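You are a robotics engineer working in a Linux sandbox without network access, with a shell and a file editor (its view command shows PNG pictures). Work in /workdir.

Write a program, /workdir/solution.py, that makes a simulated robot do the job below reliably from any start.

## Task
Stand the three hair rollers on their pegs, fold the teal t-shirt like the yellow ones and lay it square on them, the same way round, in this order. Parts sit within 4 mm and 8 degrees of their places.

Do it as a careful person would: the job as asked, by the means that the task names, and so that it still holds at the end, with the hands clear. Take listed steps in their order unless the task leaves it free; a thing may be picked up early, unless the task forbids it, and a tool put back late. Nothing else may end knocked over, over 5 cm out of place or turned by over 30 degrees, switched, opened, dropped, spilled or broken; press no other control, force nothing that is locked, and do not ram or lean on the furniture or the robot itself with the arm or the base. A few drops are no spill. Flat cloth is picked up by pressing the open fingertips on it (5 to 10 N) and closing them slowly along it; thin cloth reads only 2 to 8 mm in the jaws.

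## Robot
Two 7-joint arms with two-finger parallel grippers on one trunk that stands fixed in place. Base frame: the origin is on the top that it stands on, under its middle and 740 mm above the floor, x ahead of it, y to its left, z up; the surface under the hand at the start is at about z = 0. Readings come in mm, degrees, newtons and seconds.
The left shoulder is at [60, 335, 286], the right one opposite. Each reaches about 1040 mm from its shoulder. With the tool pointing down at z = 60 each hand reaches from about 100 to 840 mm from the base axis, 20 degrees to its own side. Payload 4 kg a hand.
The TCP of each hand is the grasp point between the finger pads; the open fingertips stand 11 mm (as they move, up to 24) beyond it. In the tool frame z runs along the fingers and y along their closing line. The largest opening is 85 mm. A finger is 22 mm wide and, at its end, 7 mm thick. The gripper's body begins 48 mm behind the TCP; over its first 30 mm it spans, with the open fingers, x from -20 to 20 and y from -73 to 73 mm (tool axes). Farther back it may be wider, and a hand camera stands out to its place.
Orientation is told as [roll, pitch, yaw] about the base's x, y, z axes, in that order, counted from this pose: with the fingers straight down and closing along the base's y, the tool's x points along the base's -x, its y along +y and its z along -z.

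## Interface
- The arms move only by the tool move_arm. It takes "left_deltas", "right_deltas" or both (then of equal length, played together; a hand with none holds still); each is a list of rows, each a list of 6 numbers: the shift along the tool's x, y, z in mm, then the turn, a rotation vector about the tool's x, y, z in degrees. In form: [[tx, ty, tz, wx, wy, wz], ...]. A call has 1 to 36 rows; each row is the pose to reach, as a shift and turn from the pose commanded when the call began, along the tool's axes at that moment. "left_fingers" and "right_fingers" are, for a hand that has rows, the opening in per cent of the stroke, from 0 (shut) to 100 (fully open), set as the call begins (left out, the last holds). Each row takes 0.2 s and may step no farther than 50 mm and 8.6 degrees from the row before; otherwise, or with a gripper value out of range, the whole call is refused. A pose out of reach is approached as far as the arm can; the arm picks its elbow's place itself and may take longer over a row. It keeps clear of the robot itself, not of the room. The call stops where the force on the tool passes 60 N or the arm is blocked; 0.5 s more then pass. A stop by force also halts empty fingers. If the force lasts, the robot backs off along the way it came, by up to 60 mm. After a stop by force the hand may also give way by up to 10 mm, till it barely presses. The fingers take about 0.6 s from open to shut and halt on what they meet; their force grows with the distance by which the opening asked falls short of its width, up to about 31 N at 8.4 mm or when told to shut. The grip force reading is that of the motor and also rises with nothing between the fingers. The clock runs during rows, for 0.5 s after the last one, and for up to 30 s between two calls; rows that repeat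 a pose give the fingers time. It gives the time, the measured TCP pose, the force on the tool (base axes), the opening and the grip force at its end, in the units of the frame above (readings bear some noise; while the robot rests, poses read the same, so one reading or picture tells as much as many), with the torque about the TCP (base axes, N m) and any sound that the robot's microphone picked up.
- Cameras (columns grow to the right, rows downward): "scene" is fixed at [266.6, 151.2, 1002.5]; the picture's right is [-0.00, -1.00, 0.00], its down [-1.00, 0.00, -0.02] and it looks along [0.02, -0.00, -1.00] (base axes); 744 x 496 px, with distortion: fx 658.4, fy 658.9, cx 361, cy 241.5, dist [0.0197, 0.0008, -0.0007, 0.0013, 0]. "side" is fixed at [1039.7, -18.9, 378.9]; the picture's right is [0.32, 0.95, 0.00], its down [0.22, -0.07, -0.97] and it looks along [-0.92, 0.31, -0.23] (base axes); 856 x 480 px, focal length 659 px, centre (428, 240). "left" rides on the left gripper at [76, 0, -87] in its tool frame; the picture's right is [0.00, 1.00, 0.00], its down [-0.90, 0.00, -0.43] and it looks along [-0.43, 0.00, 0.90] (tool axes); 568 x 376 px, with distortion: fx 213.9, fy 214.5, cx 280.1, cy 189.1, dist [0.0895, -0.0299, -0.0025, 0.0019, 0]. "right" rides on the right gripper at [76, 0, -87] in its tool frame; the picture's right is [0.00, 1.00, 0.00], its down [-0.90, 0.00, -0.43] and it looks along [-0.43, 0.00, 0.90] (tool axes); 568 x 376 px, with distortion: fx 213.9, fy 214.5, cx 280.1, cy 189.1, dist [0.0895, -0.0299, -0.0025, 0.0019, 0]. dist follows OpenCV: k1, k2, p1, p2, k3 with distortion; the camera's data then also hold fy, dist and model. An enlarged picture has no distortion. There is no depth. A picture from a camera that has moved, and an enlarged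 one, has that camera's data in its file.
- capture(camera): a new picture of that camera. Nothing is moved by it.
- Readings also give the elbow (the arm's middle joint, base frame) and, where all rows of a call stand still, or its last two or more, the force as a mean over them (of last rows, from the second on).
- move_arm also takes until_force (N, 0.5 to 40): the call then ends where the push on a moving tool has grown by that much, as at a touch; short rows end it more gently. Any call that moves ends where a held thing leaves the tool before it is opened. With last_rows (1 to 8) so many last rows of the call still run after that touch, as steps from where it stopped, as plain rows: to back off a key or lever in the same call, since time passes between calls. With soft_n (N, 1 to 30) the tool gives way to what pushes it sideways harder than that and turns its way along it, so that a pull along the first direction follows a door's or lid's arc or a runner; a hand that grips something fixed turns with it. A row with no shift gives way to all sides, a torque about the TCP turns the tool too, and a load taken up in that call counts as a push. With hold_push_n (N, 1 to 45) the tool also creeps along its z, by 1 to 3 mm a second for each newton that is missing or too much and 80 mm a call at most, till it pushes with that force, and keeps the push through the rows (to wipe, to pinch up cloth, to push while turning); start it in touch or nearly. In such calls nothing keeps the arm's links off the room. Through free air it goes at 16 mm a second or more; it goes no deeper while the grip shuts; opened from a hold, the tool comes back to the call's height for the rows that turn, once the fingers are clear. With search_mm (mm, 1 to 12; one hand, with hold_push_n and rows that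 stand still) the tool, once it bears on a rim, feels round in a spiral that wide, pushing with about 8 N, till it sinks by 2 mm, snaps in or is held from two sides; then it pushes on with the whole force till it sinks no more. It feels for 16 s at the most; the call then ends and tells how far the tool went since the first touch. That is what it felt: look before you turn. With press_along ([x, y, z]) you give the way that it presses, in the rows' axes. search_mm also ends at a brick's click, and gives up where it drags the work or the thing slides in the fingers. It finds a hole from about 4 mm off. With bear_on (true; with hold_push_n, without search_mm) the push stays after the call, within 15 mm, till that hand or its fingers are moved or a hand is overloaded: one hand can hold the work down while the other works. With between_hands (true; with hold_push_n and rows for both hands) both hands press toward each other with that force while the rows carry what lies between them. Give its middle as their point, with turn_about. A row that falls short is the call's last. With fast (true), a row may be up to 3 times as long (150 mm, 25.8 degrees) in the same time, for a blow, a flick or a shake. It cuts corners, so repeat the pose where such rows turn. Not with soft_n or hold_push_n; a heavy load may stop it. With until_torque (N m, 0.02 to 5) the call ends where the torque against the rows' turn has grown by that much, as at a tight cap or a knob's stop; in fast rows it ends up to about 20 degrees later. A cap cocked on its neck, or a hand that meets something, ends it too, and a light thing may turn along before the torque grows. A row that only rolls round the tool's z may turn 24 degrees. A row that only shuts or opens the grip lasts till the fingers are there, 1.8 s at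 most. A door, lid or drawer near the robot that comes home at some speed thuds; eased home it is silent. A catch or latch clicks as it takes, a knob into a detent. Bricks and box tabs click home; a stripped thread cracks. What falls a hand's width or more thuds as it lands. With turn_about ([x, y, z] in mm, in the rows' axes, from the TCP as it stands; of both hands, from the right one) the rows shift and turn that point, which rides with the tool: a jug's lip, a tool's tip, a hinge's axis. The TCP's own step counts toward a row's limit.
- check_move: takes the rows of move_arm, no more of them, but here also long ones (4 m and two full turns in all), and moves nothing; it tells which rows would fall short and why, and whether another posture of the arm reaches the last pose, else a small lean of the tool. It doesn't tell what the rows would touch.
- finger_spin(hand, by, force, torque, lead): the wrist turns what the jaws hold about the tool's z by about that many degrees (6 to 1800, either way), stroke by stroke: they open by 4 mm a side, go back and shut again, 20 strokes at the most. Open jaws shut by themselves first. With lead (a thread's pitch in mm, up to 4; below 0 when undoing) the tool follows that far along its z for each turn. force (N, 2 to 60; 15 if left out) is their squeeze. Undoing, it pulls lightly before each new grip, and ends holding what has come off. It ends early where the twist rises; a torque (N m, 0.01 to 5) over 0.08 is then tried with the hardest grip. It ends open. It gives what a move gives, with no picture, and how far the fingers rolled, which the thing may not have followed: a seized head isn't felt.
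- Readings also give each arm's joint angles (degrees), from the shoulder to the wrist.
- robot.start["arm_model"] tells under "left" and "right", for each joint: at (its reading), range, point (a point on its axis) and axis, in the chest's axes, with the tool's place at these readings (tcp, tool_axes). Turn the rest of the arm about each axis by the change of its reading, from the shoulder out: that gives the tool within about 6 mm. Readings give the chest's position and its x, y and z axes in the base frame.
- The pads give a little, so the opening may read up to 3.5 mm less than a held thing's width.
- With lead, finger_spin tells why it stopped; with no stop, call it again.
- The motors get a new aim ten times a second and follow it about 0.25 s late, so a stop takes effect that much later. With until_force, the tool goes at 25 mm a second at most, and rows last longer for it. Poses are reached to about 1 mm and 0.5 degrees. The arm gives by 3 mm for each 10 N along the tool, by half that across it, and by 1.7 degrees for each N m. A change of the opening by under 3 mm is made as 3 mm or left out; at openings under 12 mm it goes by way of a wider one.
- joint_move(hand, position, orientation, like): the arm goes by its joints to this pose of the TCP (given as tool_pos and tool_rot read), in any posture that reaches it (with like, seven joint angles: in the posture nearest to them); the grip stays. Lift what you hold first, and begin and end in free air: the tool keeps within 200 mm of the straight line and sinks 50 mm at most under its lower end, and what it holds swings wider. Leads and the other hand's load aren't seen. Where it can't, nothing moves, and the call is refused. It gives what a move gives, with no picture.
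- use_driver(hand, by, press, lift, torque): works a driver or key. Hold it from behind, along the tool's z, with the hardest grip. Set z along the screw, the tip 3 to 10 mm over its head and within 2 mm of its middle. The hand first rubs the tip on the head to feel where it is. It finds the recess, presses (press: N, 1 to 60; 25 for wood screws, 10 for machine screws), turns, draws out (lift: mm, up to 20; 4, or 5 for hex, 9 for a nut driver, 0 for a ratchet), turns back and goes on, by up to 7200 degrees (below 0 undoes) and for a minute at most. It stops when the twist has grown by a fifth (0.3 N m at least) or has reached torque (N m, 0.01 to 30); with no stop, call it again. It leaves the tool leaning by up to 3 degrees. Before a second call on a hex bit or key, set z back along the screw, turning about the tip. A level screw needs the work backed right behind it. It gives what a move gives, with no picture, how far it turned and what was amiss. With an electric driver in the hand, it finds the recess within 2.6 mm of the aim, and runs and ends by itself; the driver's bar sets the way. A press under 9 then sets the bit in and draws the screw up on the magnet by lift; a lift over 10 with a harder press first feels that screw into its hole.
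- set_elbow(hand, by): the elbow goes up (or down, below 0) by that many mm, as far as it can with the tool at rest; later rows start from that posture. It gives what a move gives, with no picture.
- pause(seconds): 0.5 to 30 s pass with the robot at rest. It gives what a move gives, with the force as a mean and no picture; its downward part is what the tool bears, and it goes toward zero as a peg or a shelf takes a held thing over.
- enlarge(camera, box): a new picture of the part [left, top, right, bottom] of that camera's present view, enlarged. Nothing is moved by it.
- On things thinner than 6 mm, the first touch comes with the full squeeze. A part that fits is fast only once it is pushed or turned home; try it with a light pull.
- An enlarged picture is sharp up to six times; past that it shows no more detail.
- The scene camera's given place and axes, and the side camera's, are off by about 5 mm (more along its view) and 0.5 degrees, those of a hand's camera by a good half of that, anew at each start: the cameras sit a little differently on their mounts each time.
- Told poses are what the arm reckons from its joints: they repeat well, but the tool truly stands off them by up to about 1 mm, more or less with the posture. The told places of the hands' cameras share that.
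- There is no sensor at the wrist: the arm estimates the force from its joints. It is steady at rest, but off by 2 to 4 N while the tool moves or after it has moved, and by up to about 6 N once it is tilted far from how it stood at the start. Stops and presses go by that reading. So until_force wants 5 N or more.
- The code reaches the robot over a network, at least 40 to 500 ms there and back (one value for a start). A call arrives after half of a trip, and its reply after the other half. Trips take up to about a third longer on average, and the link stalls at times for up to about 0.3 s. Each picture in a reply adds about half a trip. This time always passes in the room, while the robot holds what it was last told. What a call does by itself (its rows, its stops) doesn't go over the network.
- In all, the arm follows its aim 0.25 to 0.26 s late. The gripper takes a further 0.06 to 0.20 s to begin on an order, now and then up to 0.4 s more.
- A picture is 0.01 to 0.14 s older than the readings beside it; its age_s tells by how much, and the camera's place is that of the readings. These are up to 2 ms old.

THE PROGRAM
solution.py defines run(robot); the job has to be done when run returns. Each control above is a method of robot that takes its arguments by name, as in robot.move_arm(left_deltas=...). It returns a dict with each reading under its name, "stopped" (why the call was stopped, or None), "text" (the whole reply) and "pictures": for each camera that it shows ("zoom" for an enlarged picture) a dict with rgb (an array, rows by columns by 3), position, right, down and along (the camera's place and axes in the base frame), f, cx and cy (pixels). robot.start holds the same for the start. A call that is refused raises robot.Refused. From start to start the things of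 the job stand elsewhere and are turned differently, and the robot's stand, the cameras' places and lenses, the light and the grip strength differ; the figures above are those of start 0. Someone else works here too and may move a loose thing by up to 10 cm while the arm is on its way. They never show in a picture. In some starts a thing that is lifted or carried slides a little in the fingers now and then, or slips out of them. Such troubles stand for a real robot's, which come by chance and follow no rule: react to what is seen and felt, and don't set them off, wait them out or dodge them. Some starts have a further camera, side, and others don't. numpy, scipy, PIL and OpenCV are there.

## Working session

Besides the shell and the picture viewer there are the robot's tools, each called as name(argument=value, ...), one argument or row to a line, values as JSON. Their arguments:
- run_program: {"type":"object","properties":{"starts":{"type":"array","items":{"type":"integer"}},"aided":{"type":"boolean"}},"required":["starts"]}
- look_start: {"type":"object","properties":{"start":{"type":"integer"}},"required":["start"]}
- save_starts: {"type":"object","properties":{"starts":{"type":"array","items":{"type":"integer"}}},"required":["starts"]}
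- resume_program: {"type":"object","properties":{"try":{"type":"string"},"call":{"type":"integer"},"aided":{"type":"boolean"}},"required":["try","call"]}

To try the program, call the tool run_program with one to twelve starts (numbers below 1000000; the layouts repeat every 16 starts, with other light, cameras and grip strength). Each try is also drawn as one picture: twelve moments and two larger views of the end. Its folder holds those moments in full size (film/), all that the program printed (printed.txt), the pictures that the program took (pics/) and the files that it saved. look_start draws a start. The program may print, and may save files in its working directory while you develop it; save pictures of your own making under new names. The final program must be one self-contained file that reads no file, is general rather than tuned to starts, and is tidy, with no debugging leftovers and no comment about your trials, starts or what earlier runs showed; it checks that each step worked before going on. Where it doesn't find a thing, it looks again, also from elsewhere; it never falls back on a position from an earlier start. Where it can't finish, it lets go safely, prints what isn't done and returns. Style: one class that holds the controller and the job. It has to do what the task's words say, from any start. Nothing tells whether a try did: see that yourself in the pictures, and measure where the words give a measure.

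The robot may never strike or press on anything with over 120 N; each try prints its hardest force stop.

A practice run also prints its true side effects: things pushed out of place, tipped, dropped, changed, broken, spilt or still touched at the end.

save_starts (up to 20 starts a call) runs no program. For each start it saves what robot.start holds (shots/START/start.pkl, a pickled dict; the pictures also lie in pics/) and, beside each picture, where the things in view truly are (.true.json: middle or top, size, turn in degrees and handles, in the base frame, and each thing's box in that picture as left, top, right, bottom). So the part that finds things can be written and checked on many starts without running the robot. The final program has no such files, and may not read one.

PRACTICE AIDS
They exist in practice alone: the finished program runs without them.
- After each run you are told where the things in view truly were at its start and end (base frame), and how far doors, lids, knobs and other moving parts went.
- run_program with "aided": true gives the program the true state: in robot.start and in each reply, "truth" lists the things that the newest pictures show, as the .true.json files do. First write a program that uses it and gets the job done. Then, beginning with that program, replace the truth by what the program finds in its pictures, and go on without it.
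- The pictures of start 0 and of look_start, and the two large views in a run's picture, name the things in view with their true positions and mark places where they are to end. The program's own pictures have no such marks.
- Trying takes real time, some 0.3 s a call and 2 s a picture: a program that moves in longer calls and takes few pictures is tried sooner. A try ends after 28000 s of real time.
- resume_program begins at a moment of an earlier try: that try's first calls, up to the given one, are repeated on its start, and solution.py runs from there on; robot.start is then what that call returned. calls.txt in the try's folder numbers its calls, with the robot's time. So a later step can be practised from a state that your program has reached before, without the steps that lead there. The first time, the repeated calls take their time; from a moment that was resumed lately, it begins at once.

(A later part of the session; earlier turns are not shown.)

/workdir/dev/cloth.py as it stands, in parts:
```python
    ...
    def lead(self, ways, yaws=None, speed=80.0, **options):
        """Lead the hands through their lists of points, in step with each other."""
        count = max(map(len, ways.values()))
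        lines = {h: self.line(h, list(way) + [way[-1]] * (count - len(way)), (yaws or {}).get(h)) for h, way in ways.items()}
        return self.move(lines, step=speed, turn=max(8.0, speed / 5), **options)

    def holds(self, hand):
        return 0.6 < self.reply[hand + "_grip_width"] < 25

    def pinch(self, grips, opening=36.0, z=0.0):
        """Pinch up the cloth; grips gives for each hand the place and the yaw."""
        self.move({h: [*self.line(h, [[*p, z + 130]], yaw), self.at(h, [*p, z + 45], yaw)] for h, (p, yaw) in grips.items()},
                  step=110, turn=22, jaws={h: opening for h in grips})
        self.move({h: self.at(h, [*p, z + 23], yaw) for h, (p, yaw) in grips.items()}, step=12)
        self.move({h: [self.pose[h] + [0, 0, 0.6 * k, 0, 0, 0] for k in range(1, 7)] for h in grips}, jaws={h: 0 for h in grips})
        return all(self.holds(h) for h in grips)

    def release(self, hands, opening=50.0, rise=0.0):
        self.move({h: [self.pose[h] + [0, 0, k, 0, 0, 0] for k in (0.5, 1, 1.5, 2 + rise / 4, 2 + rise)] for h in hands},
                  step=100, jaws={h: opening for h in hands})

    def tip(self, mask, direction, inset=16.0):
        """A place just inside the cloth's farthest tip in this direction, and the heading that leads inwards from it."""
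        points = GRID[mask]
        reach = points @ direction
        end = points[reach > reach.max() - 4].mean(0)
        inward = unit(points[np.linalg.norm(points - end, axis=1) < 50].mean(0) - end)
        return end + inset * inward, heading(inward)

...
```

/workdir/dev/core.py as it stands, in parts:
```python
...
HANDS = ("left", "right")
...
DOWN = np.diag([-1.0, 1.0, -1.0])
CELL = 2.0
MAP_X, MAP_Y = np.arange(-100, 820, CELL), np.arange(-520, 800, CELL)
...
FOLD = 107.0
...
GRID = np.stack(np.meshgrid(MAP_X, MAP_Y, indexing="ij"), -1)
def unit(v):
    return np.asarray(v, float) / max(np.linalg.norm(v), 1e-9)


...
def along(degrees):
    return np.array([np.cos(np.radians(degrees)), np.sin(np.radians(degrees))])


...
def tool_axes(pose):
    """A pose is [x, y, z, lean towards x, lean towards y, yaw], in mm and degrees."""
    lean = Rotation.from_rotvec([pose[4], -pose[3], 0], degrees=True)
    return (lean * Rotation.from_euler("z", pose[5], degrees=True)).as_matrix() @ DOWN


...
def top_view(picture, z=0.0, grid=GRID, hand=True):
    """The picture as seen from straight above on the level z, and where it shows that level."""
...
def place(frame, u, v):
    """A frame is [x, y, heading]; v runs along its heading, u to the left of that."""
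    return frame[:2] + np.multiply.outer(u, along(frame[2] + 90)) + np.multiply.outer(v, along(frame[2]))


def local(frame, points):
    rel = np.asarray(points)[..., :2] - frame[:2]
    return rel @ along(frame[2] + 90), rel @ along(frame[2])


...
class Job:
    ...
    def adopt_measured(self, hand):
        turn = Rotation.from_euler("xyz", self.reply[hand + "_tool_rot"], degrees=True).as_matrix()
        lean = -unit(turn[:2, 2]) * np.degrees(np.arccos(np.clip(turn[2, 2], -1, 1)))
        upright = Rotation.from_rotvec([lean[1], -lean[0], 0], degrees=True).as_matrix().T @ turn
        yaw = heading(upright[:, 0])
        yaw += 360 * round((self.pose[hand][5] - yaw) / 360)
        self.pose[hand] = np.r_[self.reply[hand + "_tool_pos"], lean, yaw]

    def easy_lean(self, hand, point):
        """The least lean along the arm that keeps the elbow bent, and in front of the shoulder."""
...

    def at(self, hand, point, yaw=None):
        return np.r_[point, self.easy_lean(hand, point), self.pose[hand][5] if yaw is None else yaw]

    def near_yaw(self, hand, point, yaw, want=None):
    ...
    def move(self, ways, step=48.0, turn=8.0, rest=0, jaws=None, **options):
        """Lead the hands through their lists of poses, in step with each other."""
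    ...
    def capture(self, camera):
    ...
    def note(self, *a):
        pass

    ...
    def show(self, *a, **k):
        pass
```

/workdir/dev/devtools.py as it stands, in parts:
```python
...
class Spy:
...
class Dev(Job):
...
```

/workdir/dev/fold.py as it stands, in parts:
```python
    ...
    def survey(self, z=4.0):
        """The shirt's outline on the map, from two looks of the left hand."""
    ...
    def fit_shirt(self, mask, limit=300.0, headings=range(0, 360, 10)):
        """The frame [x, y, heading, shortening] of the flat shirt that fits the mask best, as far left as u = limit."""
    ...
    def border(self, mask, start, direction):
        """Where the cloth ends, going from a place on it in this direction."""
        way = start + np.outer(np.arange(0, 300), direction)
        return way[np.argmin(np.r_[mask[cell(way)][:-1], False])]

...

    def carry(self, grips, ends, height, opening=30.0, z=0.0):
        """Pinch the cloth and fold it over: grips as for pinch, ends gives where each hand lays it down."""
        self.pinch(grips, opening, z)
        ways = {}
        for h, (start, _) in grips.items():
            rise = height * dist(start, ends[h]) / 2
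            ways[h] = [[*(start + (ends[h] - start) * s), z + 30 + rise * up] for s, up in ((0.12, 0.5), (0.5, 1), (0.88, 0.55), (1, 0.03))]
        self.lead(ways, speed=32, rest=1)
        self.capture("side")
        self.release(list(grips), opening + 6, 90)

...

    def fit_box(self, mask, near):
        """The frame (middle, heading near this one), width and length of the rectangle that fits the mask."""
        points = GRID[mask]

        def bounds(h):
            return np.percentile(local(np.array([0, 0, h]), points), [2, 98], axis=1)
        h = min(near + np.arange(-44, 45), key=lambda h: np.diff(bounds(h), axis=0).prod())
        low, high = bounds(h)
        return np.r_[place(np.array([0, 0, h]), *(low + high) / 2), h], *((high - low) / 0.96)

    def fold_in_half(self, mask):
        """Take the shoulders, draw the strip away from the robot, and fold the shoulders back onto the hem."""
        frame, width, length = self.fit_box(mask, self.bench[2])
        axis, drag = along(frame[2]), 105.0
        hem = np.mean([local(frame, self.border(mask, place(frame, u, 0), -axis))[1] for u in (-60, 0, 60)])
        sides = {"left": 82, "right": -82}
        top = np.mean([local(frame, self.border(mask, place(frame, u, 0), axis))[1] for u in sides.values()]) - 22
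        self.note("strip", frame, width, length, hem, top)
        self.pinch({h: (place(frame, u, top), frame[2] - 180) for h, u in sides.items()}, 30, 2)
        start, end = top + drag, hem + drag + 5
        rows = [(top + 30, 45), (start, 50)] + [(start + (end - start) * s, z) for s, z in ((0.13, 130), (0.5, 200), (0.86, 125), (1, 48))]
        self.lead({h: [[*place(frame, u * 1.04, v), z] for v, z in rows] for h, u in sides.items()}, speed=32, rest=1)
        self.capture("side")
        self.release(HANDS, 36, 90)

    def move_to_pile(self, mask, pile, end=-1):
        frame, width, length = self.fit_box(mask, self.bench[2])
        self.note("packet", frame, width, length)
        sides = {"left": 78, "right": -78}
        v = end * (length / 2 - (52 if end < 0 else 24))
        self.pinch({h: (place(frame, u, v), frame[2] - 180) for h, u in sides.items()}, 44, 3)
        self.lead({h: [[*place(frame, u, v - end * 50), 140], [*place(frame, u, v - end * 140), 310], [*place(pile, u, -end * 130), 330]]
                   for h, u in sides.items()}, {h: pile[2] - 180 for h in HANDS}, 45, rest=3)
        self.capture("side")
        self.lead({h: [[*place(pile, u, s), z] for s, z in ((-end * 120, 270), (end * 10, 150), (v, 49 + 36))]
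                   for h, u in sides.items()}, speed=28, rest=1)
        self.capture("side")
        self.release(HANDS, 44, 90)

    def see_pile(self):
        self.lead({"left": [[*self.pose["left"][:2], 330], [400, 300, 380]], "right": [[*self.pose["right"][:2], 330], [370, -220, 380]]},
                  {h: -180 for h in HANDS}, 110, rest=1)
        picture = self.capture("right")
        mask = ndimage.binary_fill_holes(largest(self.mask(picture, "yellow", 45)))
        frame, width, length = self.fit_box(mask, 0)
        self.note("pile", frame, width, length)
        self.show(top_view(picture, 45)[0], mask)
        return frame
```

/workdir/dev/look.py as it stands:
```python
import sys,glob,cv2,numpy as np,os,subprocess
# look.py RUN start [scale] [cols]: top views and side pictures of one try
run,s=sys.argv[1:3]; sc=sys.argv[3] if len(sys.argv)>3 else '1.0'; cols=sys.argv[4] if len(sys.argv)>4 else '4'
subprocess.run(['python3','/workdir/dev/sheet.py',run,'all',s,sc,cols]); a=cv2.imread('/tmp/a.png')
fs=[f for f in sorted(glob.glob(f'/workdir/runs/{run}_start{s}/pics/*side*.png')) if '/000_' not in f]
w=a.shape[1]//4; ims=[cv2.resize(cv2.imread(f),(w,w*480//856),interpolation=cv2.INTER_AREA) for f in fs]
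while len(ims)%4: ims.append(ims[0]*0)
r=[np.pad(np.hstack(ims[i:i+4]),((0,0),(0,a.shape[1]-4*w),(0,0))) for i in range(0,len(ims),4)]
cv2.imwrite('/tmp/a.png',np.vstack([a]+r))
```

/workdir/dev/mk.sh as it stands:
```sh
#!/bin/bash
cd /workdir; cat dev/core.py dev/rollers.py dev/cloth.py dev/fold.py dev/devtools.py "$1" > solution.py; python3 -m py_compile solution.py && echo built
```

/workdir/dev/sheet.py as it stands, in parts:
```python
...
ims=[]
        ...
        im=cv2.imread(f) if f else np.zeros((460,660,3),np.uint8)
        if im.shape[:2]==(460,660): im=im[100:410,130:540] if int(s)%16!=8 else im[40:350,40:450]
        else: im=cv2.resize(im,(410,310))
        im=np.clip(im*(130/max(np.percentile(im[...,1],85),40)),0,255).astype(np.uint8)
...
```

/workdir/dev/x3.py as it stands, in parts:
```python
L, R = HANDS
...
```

resume_program(
  try="runs/015_start107",
  call=133,
  aided=true,
)

```text
start 107: the program ran to its end; ended at 306 s after 28 calls; force stops 0; side effects: none; picture: runs/016_start107/film.png
truly, at the start (base frame, mm): roller stand middle [240.0, 382.0, 39.0], turned 101.0 degrees; hair roller middle [368.0, 371.0, 39.0], turned 101.0 degrees; hair roller middle [388.0, 447.0, 39.0], turned 101.0 degrees; hair roller middle [441.0, 397.0, 39.0], turned 101.0 degrees; teal t-shirt middle [335.0, 81.0, 35.0], its own corners (two of the hem, then the upper outer ends) [[360.0, 21.0, 1.0], [313.0, 72.0, 1.0], [347.0, 187.0, 2.0], [375.0, 105.0, 1.0]], the middle of its top edge [356.0, 96.0, 78.0], 17% lying open; folded yellow t-shirt middle [327.0, -210.0, 39.0], turned 116.0 degrees; folded yellow t-shirt middle [320.0, -219.0, 18.0], turned 114.0 degrees; linen board middle [324.0, -215.0, 4.0], turned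 115.0 degrees; roller board middle [311.0, 396.0, 4.0], turned 101.0 degrees
truly, at the end (base frame, mm): roller stand middle [240.0, 382.0, 39.0], turned 101.0 degrees; hair roller middle [187.0, 373.0, 59.0], turned 132.0 degrees; hair roller middle [240.0, 382.0, 59.0], turned 96.0 degrees; hair roller middle [293.0, 392.0, 59.0], turned 106.0 degrees; teal t-shirt middle [343.0, -226.0, 64.0], its own corners (two of the hem, then the upper outer ends) [[457.0, -228.0, 52.0], [319.0, -302.0, 52.0], [332.0, -256.0, 50.0], [273.0, -286.0, 54.0]], the middle of its top edge [297.0, -214.0, 60.0], 29% lying open; folded yellow t-shirt middle [327.0, -211.0, 39.0], turned 116.0 degrees; folded yellow t-shirt middle [320.0, -219.0, 18.0], turned 114.0 degrees; linen board middle [324.0, -215.0, 4.0], turned 115.0 degrees; roller board middle [311.0, 396.0, 4.0], turned 101.0 degrees
```

```bash
cd /workdir; cat runs/016_start107/log.txt | cut -c1-200; python3 dev/look.py 016 107 1.0 4
```

```text
#1 move n=7 t=254.3 dt=2.2 real=2 L 401,300,380 F-1,1,-1 w85.3 E107,350 J-16,7,-25,86,3,90,-8 R 370,-220,380 F0,-1,-2 w85.3 E101,-320 J21,6,2,87,-0,92,-19 
#2 capture right [[94, 168, 7], [112, 46, 13], [447, 136, 23], [480, 101, 7]] [547, 184, 2] 0.54
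pile [326.1, -210.0, 25.0] 198.59 216.72
view 1 
#3 move n=5 t=257.2 dt=2.9 real=1 L 410,131,400 F0,3,0 w85.3 E169,329 J4,16,-36,74,9,93,-38 R 329,-300,380 F3,-0,-3 w85.3 E93,-328 J13,4,8,90,-0,99,-5 
#4 capture left [[94, 168, 7], [112, 46, 13], [447, 136, 23], [480, 101, 7]] [547, 184, 2] 0.54
#5 move n=3 t=259.6 dt=2.4 real=1 L 250,109,300 F0,3,-1 w85.3 E117,323 J14,8,-41,102,5,81,-55 
#6 capture left [[94, 168, 7], [112, 46, 13], [447, 136, 23], [480, 101, 7]] [547, 184, 2] 0.54
view 2 
strip [322.9, 143.4, 6.0] 203.47 457.13 -229.0 205.5
#7 move n=7 t=262.1 dt=2.5 real=3 L 519,246,47 F1,2,-1 w30.7 E346,356 J-4,43,-22,101,24,41,-37 R 535,83,45 F1,-1,-1 w29.6 E334,-101 J41,58,0,61,-0,61,-35 
#8 move n=2 t=263.1 dt=1.0 real=4 L 519,246,27 F-1,2,5 w30.7 E357,352 J-3,45,-21,101,25,38,-38 R 536,84,26 F-0,-1,3 w29.9 E338,-97 J41,60,0,62,-0,59,-34 
#9 move n=6 t=266.3 dt=3.2 real=19 L 519,246,29 F0,1,1 w4.9 E355,354 J-4,45,-21,102,24,38,-37 R 535,84,28 F-1,0,-1 w4.3 E336,-97 J41,59,0,62,-0,58,-35 
#10 move n=27 t=272.4 dt=6.1 real=31 L 197,215,49 F-0,-2,-1 w4.9 E271,254 J21,33,-25,138,23,32,-72 R 213,48,50 F1,4,0 w4.3 E161,-108 J67,35,-1,114,1,30,-62 
#11 capture side [[188, 176, 4], [210, 55, 3], [203, 113, 2], [174, 76, 12]] [222, 150, 22] 0.25
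#12 move n=5 t=275.2 dt=2.8 real=12 L 195,216,140 F-0,2,-1 w35.7 E174,314 J11,16,-34,132,9,52,-59 R 213,46,141 F1,-1,-2 w36.5 E136,-169 J66,25,-2,109,1,46,-62 
#13 move n=7 t=277.6 dt=2.4 real=2 L 410,130,400 F0,3,-0 w84.7 E168,327 J5,15,-34,74,9,93,-38 R 329,-300,380 F1,1,-2 w84.7 E92,-321 J26,4,22,91,-1,99,-4 
#14 capture left [[188, 176, 4], [209, 56, 4], [203, 113, 2], [173, 77, 8]] [222, 148, 22] 0.26
#15 move n=3 t=279.2 dt=1.6 real=1 L 249,110,300 F-1,1,0 w85.3 E117,322 J15,8,-39,102,5,81,-55 
#16 capture left [[188, 176, 4], [209, 56, 4], [203, 113, 2], [173, 77, 8]] [222, 148, 22] 0.26
view 3 
#17 capture side [[188, 176, 4], [209, 56, 4], [203, 113, 2], [173, 77, 8]] [222, 148, 22] 0.26
packet [258.5, 139.5, 6.0] 215.48 205.98
#18 move n=7 t=281.9 dt=2.7 real=2 L 200,212,48 F0,1,1 w44.1 E267,253 J22,32,-23,138,22,31,-71 R 215,58,49 F-0,0,-2 w44.7 E162,-101 J67,36,-1,111,0,32,-62 
#19 move n=2 t=283.7 dt=1.8 real=12 L 201,210,28 F-0,0,5 w46.1 E283,232 J25,36,-20,138,24,27,-73 R 216,58,30 F-1,1,8 w44.7 E168,-89 J67,39,-1,112,0,29,-62 
#20 move n=6 t=290.3 dt=6.6 real=52 L 201,210,35 F1,-1,15 w4.1 E280,239 J24,35,-21,138,23,28,-72 R 216,64,34 F-2,6,4 w11.6 E163,-90 J68,38,-0,112,0,29,-62 
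#21 move n=21 t=295.1 dt=4.8 real=38 L 411,-87,328 F2,-0,-1 w4.1 E264,192 J36,36,-31,56,18,91,-86 R 476,-226,329 F-2,4,-2 w10.7 E176,-302 J16,16,3,83,-1,81,12 
#22 capture side [[442, -226, 108], [476, -228, 298], [465, -216, 237], [436, -216, 288]] [458, -140, 303] 0.15
#23 move n=17 t=299.3 dt=4.2 real=34 L 248,-162,86 F2,-2,1 w4.1 E240,92 J54,46,-26,87,24,53,-112 R 312,-302,86 F-0,3,2 w10.7 E191,-318 J8,18,2,139,-3,23,22 
#24 capture side [[457, -228, 52], [313, -303, 55], [332, -256, 50], [275, -289, 54]] [295, -216, 63] 0.26
#25 move n=5 t=302.0 dt=2.7 real=16 L 246,-160,177 F1,2,-1 w44.1 E222,125 J53,39,-28,81,19,65,-109 R 312,-302,177 F0,-0,-0 w44.1 E87,-331 J9,4,3,131,-0,46,19 
#26 move n=9 t=305.5 dt=3.5 real=4 L 401,300,380 F1,0,1 w44.1 E106,345 J-11,7,-18,86,2,90,-7 R 370,-220,380 F-1,-2,-3 w44.1 E101,-322 J19,6,-0,87,0,92,-19 
#27 capture right [[457, -228, 52], [319, -302, 52], [332, -256, 50], [273, -286, 54]] [297, -214, 60] 0.29
view 4 
#28 capture side [[457, -228, 52], [319, -302, 52], [332, -256, 50], [273, -286, 54]] [297, -214, 60] 0.29
```

View /tmp/a.png

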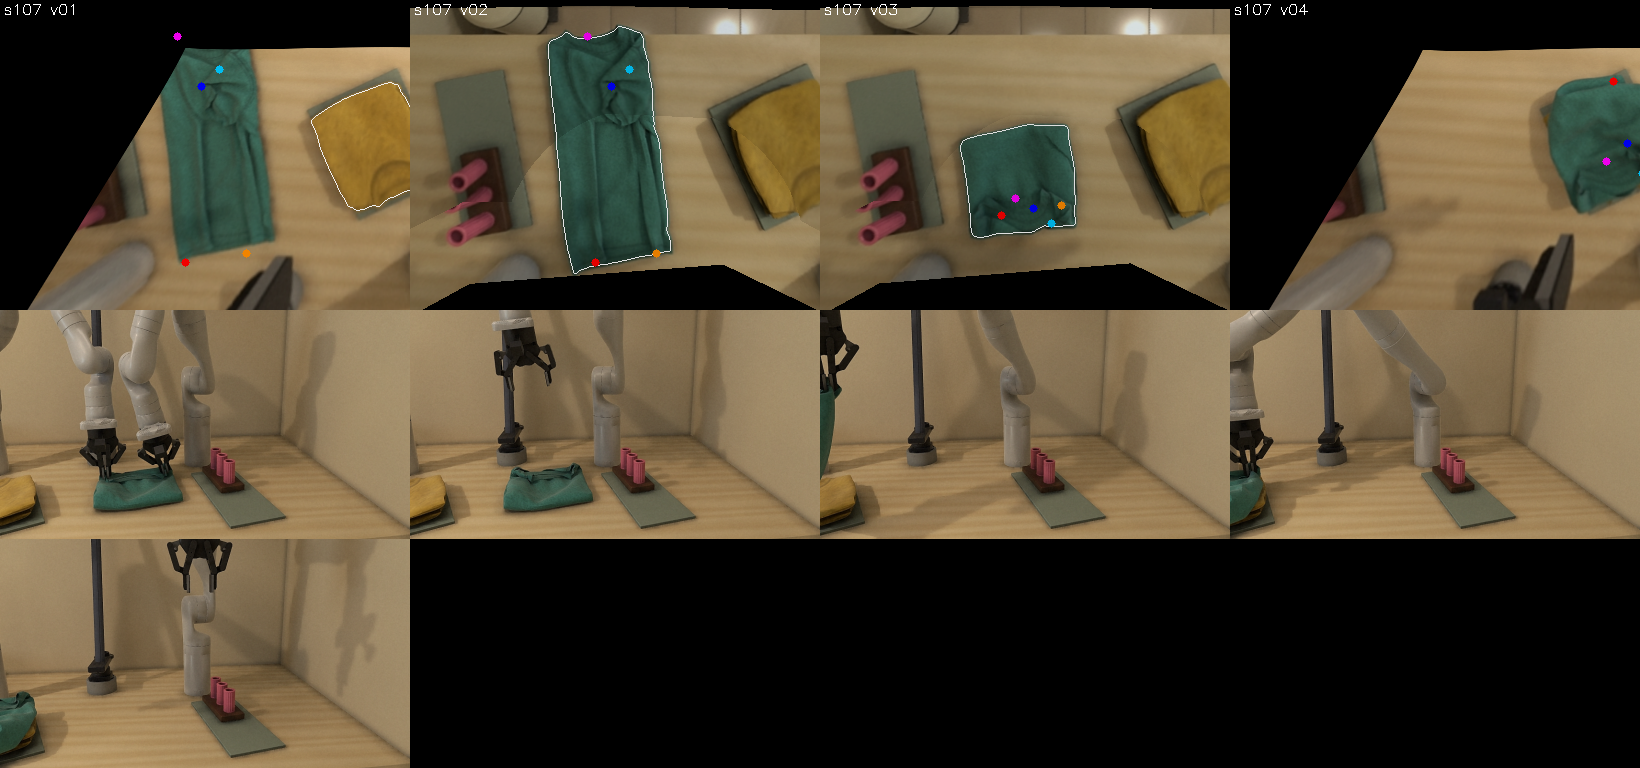

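```bash
cd /workdir; ls runs/016_start107/pics runs/016_start107/film; python3 - <<'E'
import cv2,glob,numpy as np
d='runs/016_start107/pics/'
fs=sorted(glob.glob(d+'*.png'))
def crop(f,b,s): 
    im=cv2.imread(f); return cv2.resize(im[b[1]:b[3],b[0]:b[2]],s,interpolation=cv2.INTER_CUBIC)
S=[f for f in fs if 'side' in f]; Lf=[f for f in fs if 'left' in f]; R=[f for f in fs if 'right' in f]
o=sorted(glob.glob('runs/015_start107/pics/*side.png'))
a=np.hstack([crop(S[0],(160,260,420,440),(520,360)),crop(S[1],(160,260,420,440),(520,360)),crop(o[3],(160,260,420,440),(520,360))])
b=np.hstack([crop(Lf[-1],(150,0,410,180),(520,360)),crop(R[-1],(150,0,410,180),(520,360)),crop(R[0],(150,0,410,180),(520,360))])
cv2.imwrite('/tmp/a.png',np.clip(np.vstack([a,b])*1.4,0,255).astype(np.uint8))
E
```

```text
runs/016_start107/film:
00_162s.png
01_171s.png
02_181s.png
03_193s.png
04_204s.png
05_216s.png
06_242s.png
07_254s.png
08_272s.png
09_290s.png
10_306s.png
11_306s.png

runs/016_start107/pics:
169_right.json
169_right.png
171_left.json
171_left.png
173_left.json
173_left.png
179_side.json
179_side.png
182_left.json
182_left.png
184_left.json
184_left.png
185_side.json
185_side.png
191_side.json
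191_side.png
193_side.json
193_side.png
196_right.json
196_right.png
198_side.json
198_side.png
```

View /tmp/a.png

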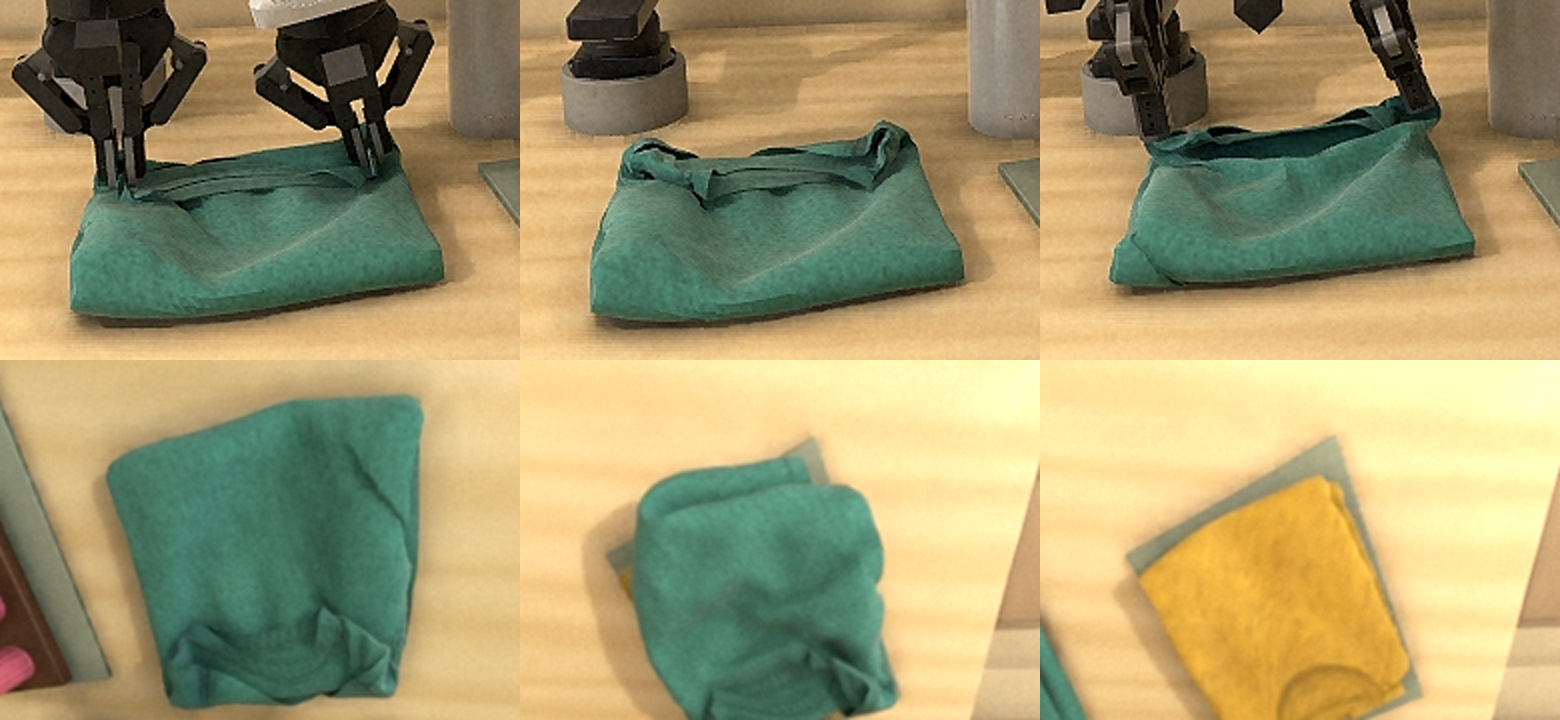

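```bash
cd /workdir; python3 - <<'E'
s=open('dev/core.py').read()
s=s.replace('''    def at(self, hand, point, yaw=None):
        return np.r_[point, self.easy_lean(hand, point), self.pose[hand][5] if yaw is None else yaw]
''','''    def at(self, hand, point, yaw=None, tilt=(0.0, 0.0)):
        lean = tilt + self.easy_lean(hand, point - 5.2 * np.r_[tilt, 0])
        return np.r_[point, lean, self.pose[hand][5] if yaw is None else yaw]

    def level(self, hand, point, yaw):
        """The pose at the point with both fingertips equally high, leaning as little as the arm's reach allows."""
        leans = np.arange(-40.0, 41.0)
        wrists = point + 310 * np.c_[np.outer(np.sin(np.radians(leans)), -along(yaw)), np.cos(np.radians(leans))]
        span = np.linalg.norm(wrists - self.shoulder[hand], axis=1)
        return np.r_[point, leans[np.argmin(np.abs(leans) + np.abs(span - np.clip(span, 262, 700)))] * along(yaw), yaw]
''')
open('dev/core.py','w').write(s)
s=open('dev/cloth.py').read()
a=s.index('    def pinch'); b=s.index('    def tip')
s=s[:a]+'''    def pinch(self, grips, opening=36.0, z=0.0):
        """Pinch up the cloth; grips gives for each hand the place and the yaw."""
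        down = {h: self.level(h, [*p, z + 23], yaw) for h, (p, yaw) in grips.items()}
        for pose in down.values():
            lean = np.radians(pose[3:5])
            pose[:3] += [*(-13 * lean), 23 * np.cos(np.hypot(*lean)) + 11 * np.sin(np.hypot(*lean)) - 23]
        self.move({h: [*self.line(h, [[*p, z + 130]], yaw), down[h] + 26 * UP] for h, (p, yaw) in grips.items()},
                  step=110, turn=22, jaws={h: opening for h in grips})
        self.move(down, step=13)
        self.move({h: [down[h] + 0.6 * k * UP for k in range(1, 7)] for h in grips}, jaws={h: 0 for h in grips})
        return all(self.holds(h) for h in grips)

    def release(self, hands, opening=50.0, rise=0.0):
        """Open the jaws and draw back along the fingers."""
        back = {h: np.r_[-tool_axes(self.pose[h])[:, 2], 0, 0, 0] for h in hands}
        self.move({h: [self.pose[h] + k * back[h] for k in (0.5, 1, 1.5, 2 + rise / 4, 2 + rise)] for h in hands},
                  step=100, jaws={h: opening for h in hands})

'''+s[b:]
open('dev/cloth.py','w').write(s)
s=open('dev/core.py').read()
s=s.replace('CELL = 2.0','UP = np.array([0, 0, 1.0, 0, 0, 0])\nCELL = 2.0')
open('dev/core.py','w').write(s)
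s=open('dev/fold.py').read()
a=s.index('    def carry'); b=s.index('    def fit_box')
s=s[:a]+'''    def fold_over(self, grips, ends, z, tilt=30.0):
        """Pinch the cloth's edge and fold it over; grips and ends give each hand's place and yaw."""
        self.pinch(grips, 26)
        ways = {}
        for h, (start, yaw) in grips.items():
            shift, turn = ends[h][0] - start, ends[h][1] - yaw
            ways[h] = [self.at(h, [*(start + s * shift), z + up * np.linalg.norm(shift)], yaw + s * turn, -tilt * s * unit(shift))
                       for s, up in ((0.08, 0.12), (0.25, 0.27), (0.5, 0.33), (0.75, 0.17), (0.9, 0.05), (1, 0))]
        self.move(ways, step=32, rest=1)
        self.capture("side")
        self.release(list(grips), 30, 90)

    def fold_right_side(self, mask, frame):
        axis, left = along(frame[2]), along(frame[2] + 90)
        edge = np.mean([local(frame, self.border(mask, place(frame, 0, v), left))[0] for v in (100, 200, 300)])
        line = edge - 2 * FOLD
        hem = self.border(mask, place(frame, -125, 150), -axis)
        corner = self.border(mask, hem + 22 * axis, -left) + 15 * left
        outward = along(frame[2] - 118)
        points = GRID[mask & (local(frame, GRID)[1] > 240)]
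        reach = points @ outward
        cuff = points[reach > reach.max() - 25].mean(0)
        cuff = self.border(mask, cuff, outward) - 15 * outward
        grips = {"right": (corner, frame[2] - 180), "left": (cuff, frame[2] - 208)}
        ends = {h: (p + (2 * (line - local(frame, p)[0]) - 8) * left, 2 * frame[2] - 360 - yaw) for h, (p, yaw) in grips.items()}
        self.note("edge", edge, corner, cuff)
        self.fold_over(grips, ends, 34)

'''+s[b:]
a=s.index('    def fold_in_half'); b=s.index('    def see_pile')
s=s[:a]+'''    def fold_in_half(self, mask):
        """Fold the hem up onto the shoulders."""
        frame, width, length = self.fit_box(mask, self.bench[2])
        axis = along(frame[2])
        top = np.percentile(local(frame, GRID[mask])[1], 99.7)
        grips, ends = {}, {}
        for h, u in (("left", 78), ("right", -78)):
            hem = self.border(mask, place(frame, u, 0), -axis) + 15 * axis
            grips[h] = (hem, frame[2] - 270)
            ends[h] = (place(frame, u, 2 * (top - 236) - local(frame, hem)[1] - 30), frame[2] - 270)
        self.note("strip", frame, width, length, top)
        self.fold_over(grips, ends, 42, 20)

    def move_to_pile(self, mask, pile):
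        """Take the packet by its fold and lay it on the pile, turned over."""
        frame, width, length = self.fit_box(mask, self.bench[2])
        self.note("packet", frame, width, length)
        axis = along(frame[2])
        sides = {"left": 78, "right": -78}
        grips = {h: (self.border(mask, place(frame, u, 0), -axis) + 18 * axis, frame[2] - 270) for h, u in sides.items()}
        self.pinch(grips, 50, 3)
        self.lead({h: [[*(p + 50 * axis), 140], [*(p + 120 * axis), 320], [*place(pile, sides[h], -118), 330]]
                   for h, (p, _) in grips.items()}, {h: pile[2] - 270 for h in HANDS}, 45, rest=3)
        self.capture("side")
        self.move({h: [self.at(h, [*place(pile, u, v), z], None, -tilt * along(pile[2]))
                       for v, z, tilt in ((-112, 285, 0), (-80, 240, 5), (20, 150, 15), (100, 49 + 38, 25))]
                   for h, u in sides.items()}, step=28, rest=1)
        self.capture("side")
        self.release(HANDS, 44, 90)

'''+s[b:]
open('dev/fold.py','w').write(s)
E
cat > dev/x3.py <<'E'

L, R = HANDS
def run(robot):
    j = Dev(Spy(robot))
    for h in HANDS: j.pose[h][5] = -180; j.adopt_measured(h)
    pile = j.see_pile()
    m = j.survey(); f, q = j.fit_shirt(m, FOLD, range(-20, 40, 10))
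    j.fold_right_side(m, f)
    m = j.survey(8); j.show(j.seen_rgb, m); j.capture('side')
    j.fold_in_half(m)
    m = j.survey(12); j.show(j.seen_rgb, m); j.capture('side')
    j.move_to_pile(m, pile)
    j.lead({"left": [[*j.pose["left"][:2], 330], [400, 300, 380]], "right": [[*j.pose["right"][:2], 330], [320, -220, 380]]}, {h: -180 for h in HANDS}, 110, rest=1)
    p = j.capture(R); j.show(top_view(p, 60)[0]); j.capture('side')
E
sed -i 's/im=im\[100:410,130:540\]/im=im[100:410,150:600]/; s/else im\[40:350,40:450\]/else im[40:350,40:490]/; s/cv2.resize(im,(410,310))/cv2.resize(im,(450,310))/' dev/sheet.py
cat > dev/look.py <<'E'
import sys,glob,cv2,numpy as np,os,subprocess
# look.py RUN start [scale] [cols]: top views and side pictures of one try
run,s=sys.argv[1:3]; sc=sys.argv[3] if len(sys.argv)>3 else '0.9'; cols=sys.argv[4] if len(sys.argv)>4 else '4'
subprocess.run(['python3','/workdir/dev/sheet.py',run,'all',s,sc,cols]); a=cv2.imread('/tmp/a.png')
fs=[f for f in sorted(glob.glob(f'/workdir/runs/{run}_start{s}/pics/*side*.png')) if '/000_' not in f]
w=a.shape[1]//4; ims=[np.clip(cv2.resize(cv2.imread(f)[200:480,:480],(w,w*280//480),interpolation=cv2.INTER_AREA)*1.3,0,255).astype(np.uint8) for f in fs]
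while len(ims)%4: ims.append(ims[0]*0)
r=[np.pad(np.hstack(ims[i:i+4]),((0,0),(0,a.shape[1]-4*w),(0,0))) for i in range(0,len(ims),4)]
cv2.imwrite('/tmp/a.png',np.vstack([a]+r))
E
dev/mk.sh dev/x3.py
```

```text
built
```

resume_program(
  try="runs/015_start107",
  call=123,
  aided=true,
)

```text
start 107: the program ran to its end; ended at 288 s after 39 calls; force stops 0; side effects: none; picture: runs/017_start107/film.png
truly, at the start (base frame, mm): roller stand middle [240.0, 382.0, 39.0], turned 101.0 degrees; hair roller middle [368.0, 371.0, 39.0], turned 101.0 degrees; hair roller middle [388.0, 447.0, 39.0], turned 101.0 degrees; hair roller middle [441.0, 397.0, 39.0], turned 101.0 degrees; teal t-shirt middle [335.0, 81.0, 35.0], its own corners (two of the hem, then the upper outer ends) [[360.0, 21.0, 1.0], [313.0, 72.0, 1.0], [347.0, 187.0, 2.0], [375.0, 105.0, 1.0]], the middle of its top edge [356.0, 96.0, 78.0], 17% lying open; folded yellow t-shirt middle [327.0, -210.0, 39.0], turned 116.0 degrees; folded yellow t-shirt middle [320.0, -219.0, 18.0], turned 114.0 degrees; linen board middle [324.0, -215.0, 4.0], turned 115.0 degrees; roller board middle [311.0, 396.0, 4.0], turned 101.0 degrees
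truly, at the end (base frame, mm): roller stand middle [240.0, 382.0, 39.0], turned 101.0 degrees; hair roller middle [187.0, 373.0, 59.0], turned 132.0 degrees; hair roller middle [240.0, 382.0, 59.0], turned 96.0 degrees; hair roller middle [293.0, 392.0, 59.0], turned 106.0 degrees; teal t-shirt middle [343.0, 141.0, 8.0], its own corners (two of the hem, then the upper outer ends) [[93.0, 170.0, 7.0], [120.0, 3.0, 14.0], [437.0, 147.0, 30.0], [470.0, 113.0, 10.0]], the middle of its top edge [544.0, 193.0, 2.0], 58% lying open; folded yellow t-shirt middle [327.0, -210.0, 39.0], turned 116.0 degrees; folded yellow t-shirt middle [320.0, -219.0, 18.0], turned 114.0 degrees; linen board middle [324.0, -215.0, 4.0], turned 115.0 degrees; roller board middle [311.0, 396.0, 4.0], turned 101.0 degrees
```

```bash
cd /workdir; cat runs/017_start107/log.txt | cut -c1-220; python3 dev/look.py 017 107
```

```text
#1 move n=7 t=232.7 dt=2.9 real=2 L 399,299,379 F-1,2,0 w85.3 E105,342 J-8,6,-14,87,2,90,-7 R 370,-220,380 F-1,-1,-1 w85.3 E101,-321 J19,6,0,87,0,92,-19 
#2 capture right [[93, 173, 7], [122, -23, 2], [477, -63, 1], [478, 113, 8]] [546, 193, 2] 0.71
pile [326.1, -210.0, 25.0] 198.84 216.85
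view 1 
#3 move n=5 t=235.5 dt=2.8 real=3 L 410,130,400 F0,2,-0 w85.3 E160,318 J10,14,-27,75,6,93,-36 R 329,-300,380 F0,-1,0 w85.3 E93,-329 J11,4,5,90,-0,100,-6 
#4 capture left [[93, 173, 7], [122, -23, 2], [477, -63, 1], [478, 113, 8]] [546, 193, 2] 0.71
#5 move n=3 t=237.2 dt=1.7 real=1 L 249,110,300 F0,3,1 w85.3 E110,318 J20,8,-33,102,4,81,-53 
#6 capture left [[93, 173, 7], [122, -23, 2], [477, -63, 1], [478, 113, 8]] [546, 193, 2] 0.71
fit [96.2, 121.2, 8.0] 0.96 0.92
view 2 
edge 103.0 [150.9, -30.7] [438.5, -35.0]
#7 move n=5 t=240.0 dt=2.8 real=1 L 438,-35,48 F0,2,-1 w26.4 E340,181 J29,49,-26,88,26,49,-44 R 150,-31,50 F0,-2,-0 w26.4 E160,-147 J63,30,-13,130,18,22,-83 
#8 move n=2 t=241.0 dt=1.0 real=3 L 438,-36,26 F-0,2,6 w26.4 E349,176 J29,52,-26,89,28,46,-46 R 150,-31,26 F-1,-2,8 w26.4 E162,-121 J66,34,-10,131,19,16,-84 
#9 move n=6 t=243.6 dt=2.6 real=13 L 438,-35,27 F1,2,2 w2.3 E349,177 J29,51,-26,88,28,47,-45 R 150,-31,27 F-1,-1,0 w2.0 E161,-122 J66,34,-10,132,19,16,-84 
#10 move n=11 t=246.5 dt=2.9 real=15 L 413,138,34 F-2,2,0 w2.3 E348,456 J-22,49,-41,127,5,4,-46 R 137,54,34 F1,0,-1 w2.0 E175,-63 J68,44,-15,103,11,48,-80 
#11 capture side [[93, 170, 7], [117, 11, 16], [441, 124, 28], [477, 112, 8]] [545, 191, 2] 0.57
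#12 move n=5 t=249.4 dt=2.9 real=11 L 407,182,113 F-0,1,0 w30.4 E257,501 J-39,39,-54,126,4,20,-46 R 144,74,124 F0,-0,-2 w29.9 E168,-103 J66,37,-18,94,10,63,-79 
#13 move n=10 t=253.2 dt=3.8 real=3 L 410,130,399 F-1,3,-1 w85.3 E181,345 J-4,17,-47,74,12,93,-42 R 330,-300,380 F-0,-2,-0 w85.3 E92,-328 J14,4,8,90,-0,99,-5 
#14 capture left [[93, 170, 7], [120, 3, 14], [437, 147, 30], [470, 113, 10]] [544, 193, 2] 0.58
#15 move n=3 t=254.8 dt=1.6 real=1 L 249,110,300 F0,1,-1 w85.3 E131,333 J4,10,-52,102,7,81,-58 
#16 capture left [[93, 170, 7], [120, 3, 14], [437, 147, 30], [470, 113, 10]] [544, 193, 2] 0.58
view 3 
#17 capture side [[93, 170, 7], [120, 3, 14], [437, 147, 30], [470, 113, 10]] [544, 193, 2] 0.58
strip [322.0, 142.2, 10.0] 224.78 453.53 230.91
#18 move n=7 t=259.4 dt=4.6 real=3 L 103,179,137 F1,1,-0 w26.1 E213,281 J21,23,-66,136,22,52,-28 R 140,14,142 F1,-2,-1 w26.1 E106,-193 J74,20,-3,117,0,44,-153  left hand out of reach, approached as far as the arm can: ro
#19 move n=10 t=260.5 dt=1.1 real=1 L 103,179,128 F1,2,-1 w26.1 E222,267 J24,25,-64,137,24,51,-30 R 140,15,133 F-0,-3,-0 w26.1 E107,-185 J74,21,-3,117,0,42,-154 stopped in row 3 (left hand): the arm was blocked (forearm 
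#20 move n=8 t=261.2 dt=0.7 real=1 L 103,179,128 F1,2,-1 w0.0 E222,267 J24,25,-64,137,24,51,-30 R 140,15,133 F-0,-3,-0 w0.0 E107,-185 J74,21,-3,117,0,42,-154 stopped in row 1 (left hand): the arm was blocked (forearm on 
#21 move n=19 t=262.2 dt=1.0 real=1 L 112,183,114 F1,3,-0 w0.0 E237,260 J24,28,-60,137,26,49,-27 R 146,14,123 F1,-1,-0 w0.0 E111,-176 J74,23,-2,117,1,42,-154 stopped in row 2 (right hand): the arm was blocked; the comman
#22 capture side [[93, 170, 7], [120, 3, 14], [437, 147, 30], [470, 113, 10]] [544, 193, 2] 0.58
#23 move n=5 t=264.2 dt=2.0 real=1 L 112,184,115 F1,2,-1 w29.9 E238,261 J24,28,-60,137,25,50,-26 R 146,14,124 F-0,-1,-2 w29.9 E111,-176 J74,23,-2,117,1,42,-154 stopped in row 4 (left hand): the arm was blocked (arm near 
#24 move n=7 t=265.6 dt=1.4 real=1 L 112,184,176 F-1,2,-0 w85.3 E166,313 J14,16,-66,131,12,62,-32 R 146,14,231 F1,-1,-3 w85.3 E107,-256 J61,12,-17,108,4,60,-119  left hand out of reach, approached as far as the arm can: 
#25 capture left [[93, 170, 7], [120, 3, 14], [437, 147, 30], [470, 113, 10]] [544, 193, 2] 0.58
#26 move n=5 t=266.7 dt=1.1 real=1 L 112,184,181 F0,2,-1 w85.3 E165,312 J14,15,-66,130,12,63,-32  left hand out of reach, approached as far as the arm can: row 1 (row 1: the arm would meet the other arm; short by 55.0 mm
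#27 capture left [[93, 170, 7], [120, 3, 14], [437, 147, 30], [470, 113, 10]] [544, 193, 2] 0.58
view 4 
#28 capture side [[93, 170, 7], [120, 3, 14], [437, 147, 30], [470, 113, 10]] [544, 193, 2] 0.58
packet [205.8, 207.7, 29.0] 117.14 287.94
#29 move n=3 t=268.3 dt=1.6 real=1 L 148,234,157 F1,2,1 w50.5 E169,356 J-9,16,-66,136,13,57,-9 R 154,23,224 F-1,-3,0 w50.5 E113,-245 J61,14,-16,108,4,59,-120  right hand out of reach, approached as far as the arm can: ro
#30 move n=20 t=271.0 dt=2.7 real=2 L 165,254,98 F1,2,-1 w50.5 E268,314 J7,30,-50,139,29,50,-22 R 201,79,133 F-1,-1,-1 w50.5 E158,-150 J63,29,-11,104,7,48,-127 stopped in row 11 (left hand): the arm was blocked (arm near
#31 move n=8 t=272.7 dt=1.7 real=1 L 172,262,76 F-0,2,-1 w0.0 E311,304 J8,38,-50,140,38,49,-31 R 203,81,131 F-2,-1,-1 w0.0 E159,-147 J63,30,-11,103,7,48,-127  right hand out of reach, approached as far as the arm can: ro
#32 move n=27 t=279.1 dt=6.4 real=5 L 189,-190,328 F0,2,-0 w0.0 E246,149 J46,39,-57,63,28,88,-30 R 250,-331,330 F1,0,-1 w0.0 E104,-326 J12,6,14,104,-0,100,-63 
#33 capture side [[93, 170, 7], [120, 3, 14], [437, 147, 30], [470, 113, 10]] [544, 193, 2] 0.58
#34 move n=14 t=282.6 dt=3.5 real=3 L 386,-96,85 F0,3,0 w0.0 E431,247 J14,65,-59,74,30,68,-1 R 449,-240,87 F1,-1,0 w0.0 E342,-227 J21,45,9,88,-2,72,-78 
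#35 capture side [[93, 170, 7], [120, 3, 14], [437, 147, 30], [470, 113, 10]] [544, 193, 2] 0.58
#36 move n=5 t=285.0 dt=2.4 real=1 L 420,-80,170 F1,2,-2 w44.4 E419,262 J12,61,-63,65,27,81,2 R 484,-223,170 F0,-2,-1 w44.4 E329,-230 J22,43,9,75,-2,88,-78 
#37 move n=8 t=287.4 dt=2.4 real=1 L 400,300,380 F1,2,-1 w44.4 E105,345 J-12,7,-19,86,2,90,-8 R 318,-221,381 F2,-2,-1 w44.4 E101,-322 J18,6,-5,88,0,100,-23 
#38 capture right [[93, 170, 7], [120, 3, 14], [437, 147, 30], [470, 113, 10]] [544, 193, 2] 0.58
view 5 
#39 capture side [[93, 170, 7], [120, 3, 14], [437, 147, 30], [470, 113, 10]] [544, 193, 2] 0.58
```

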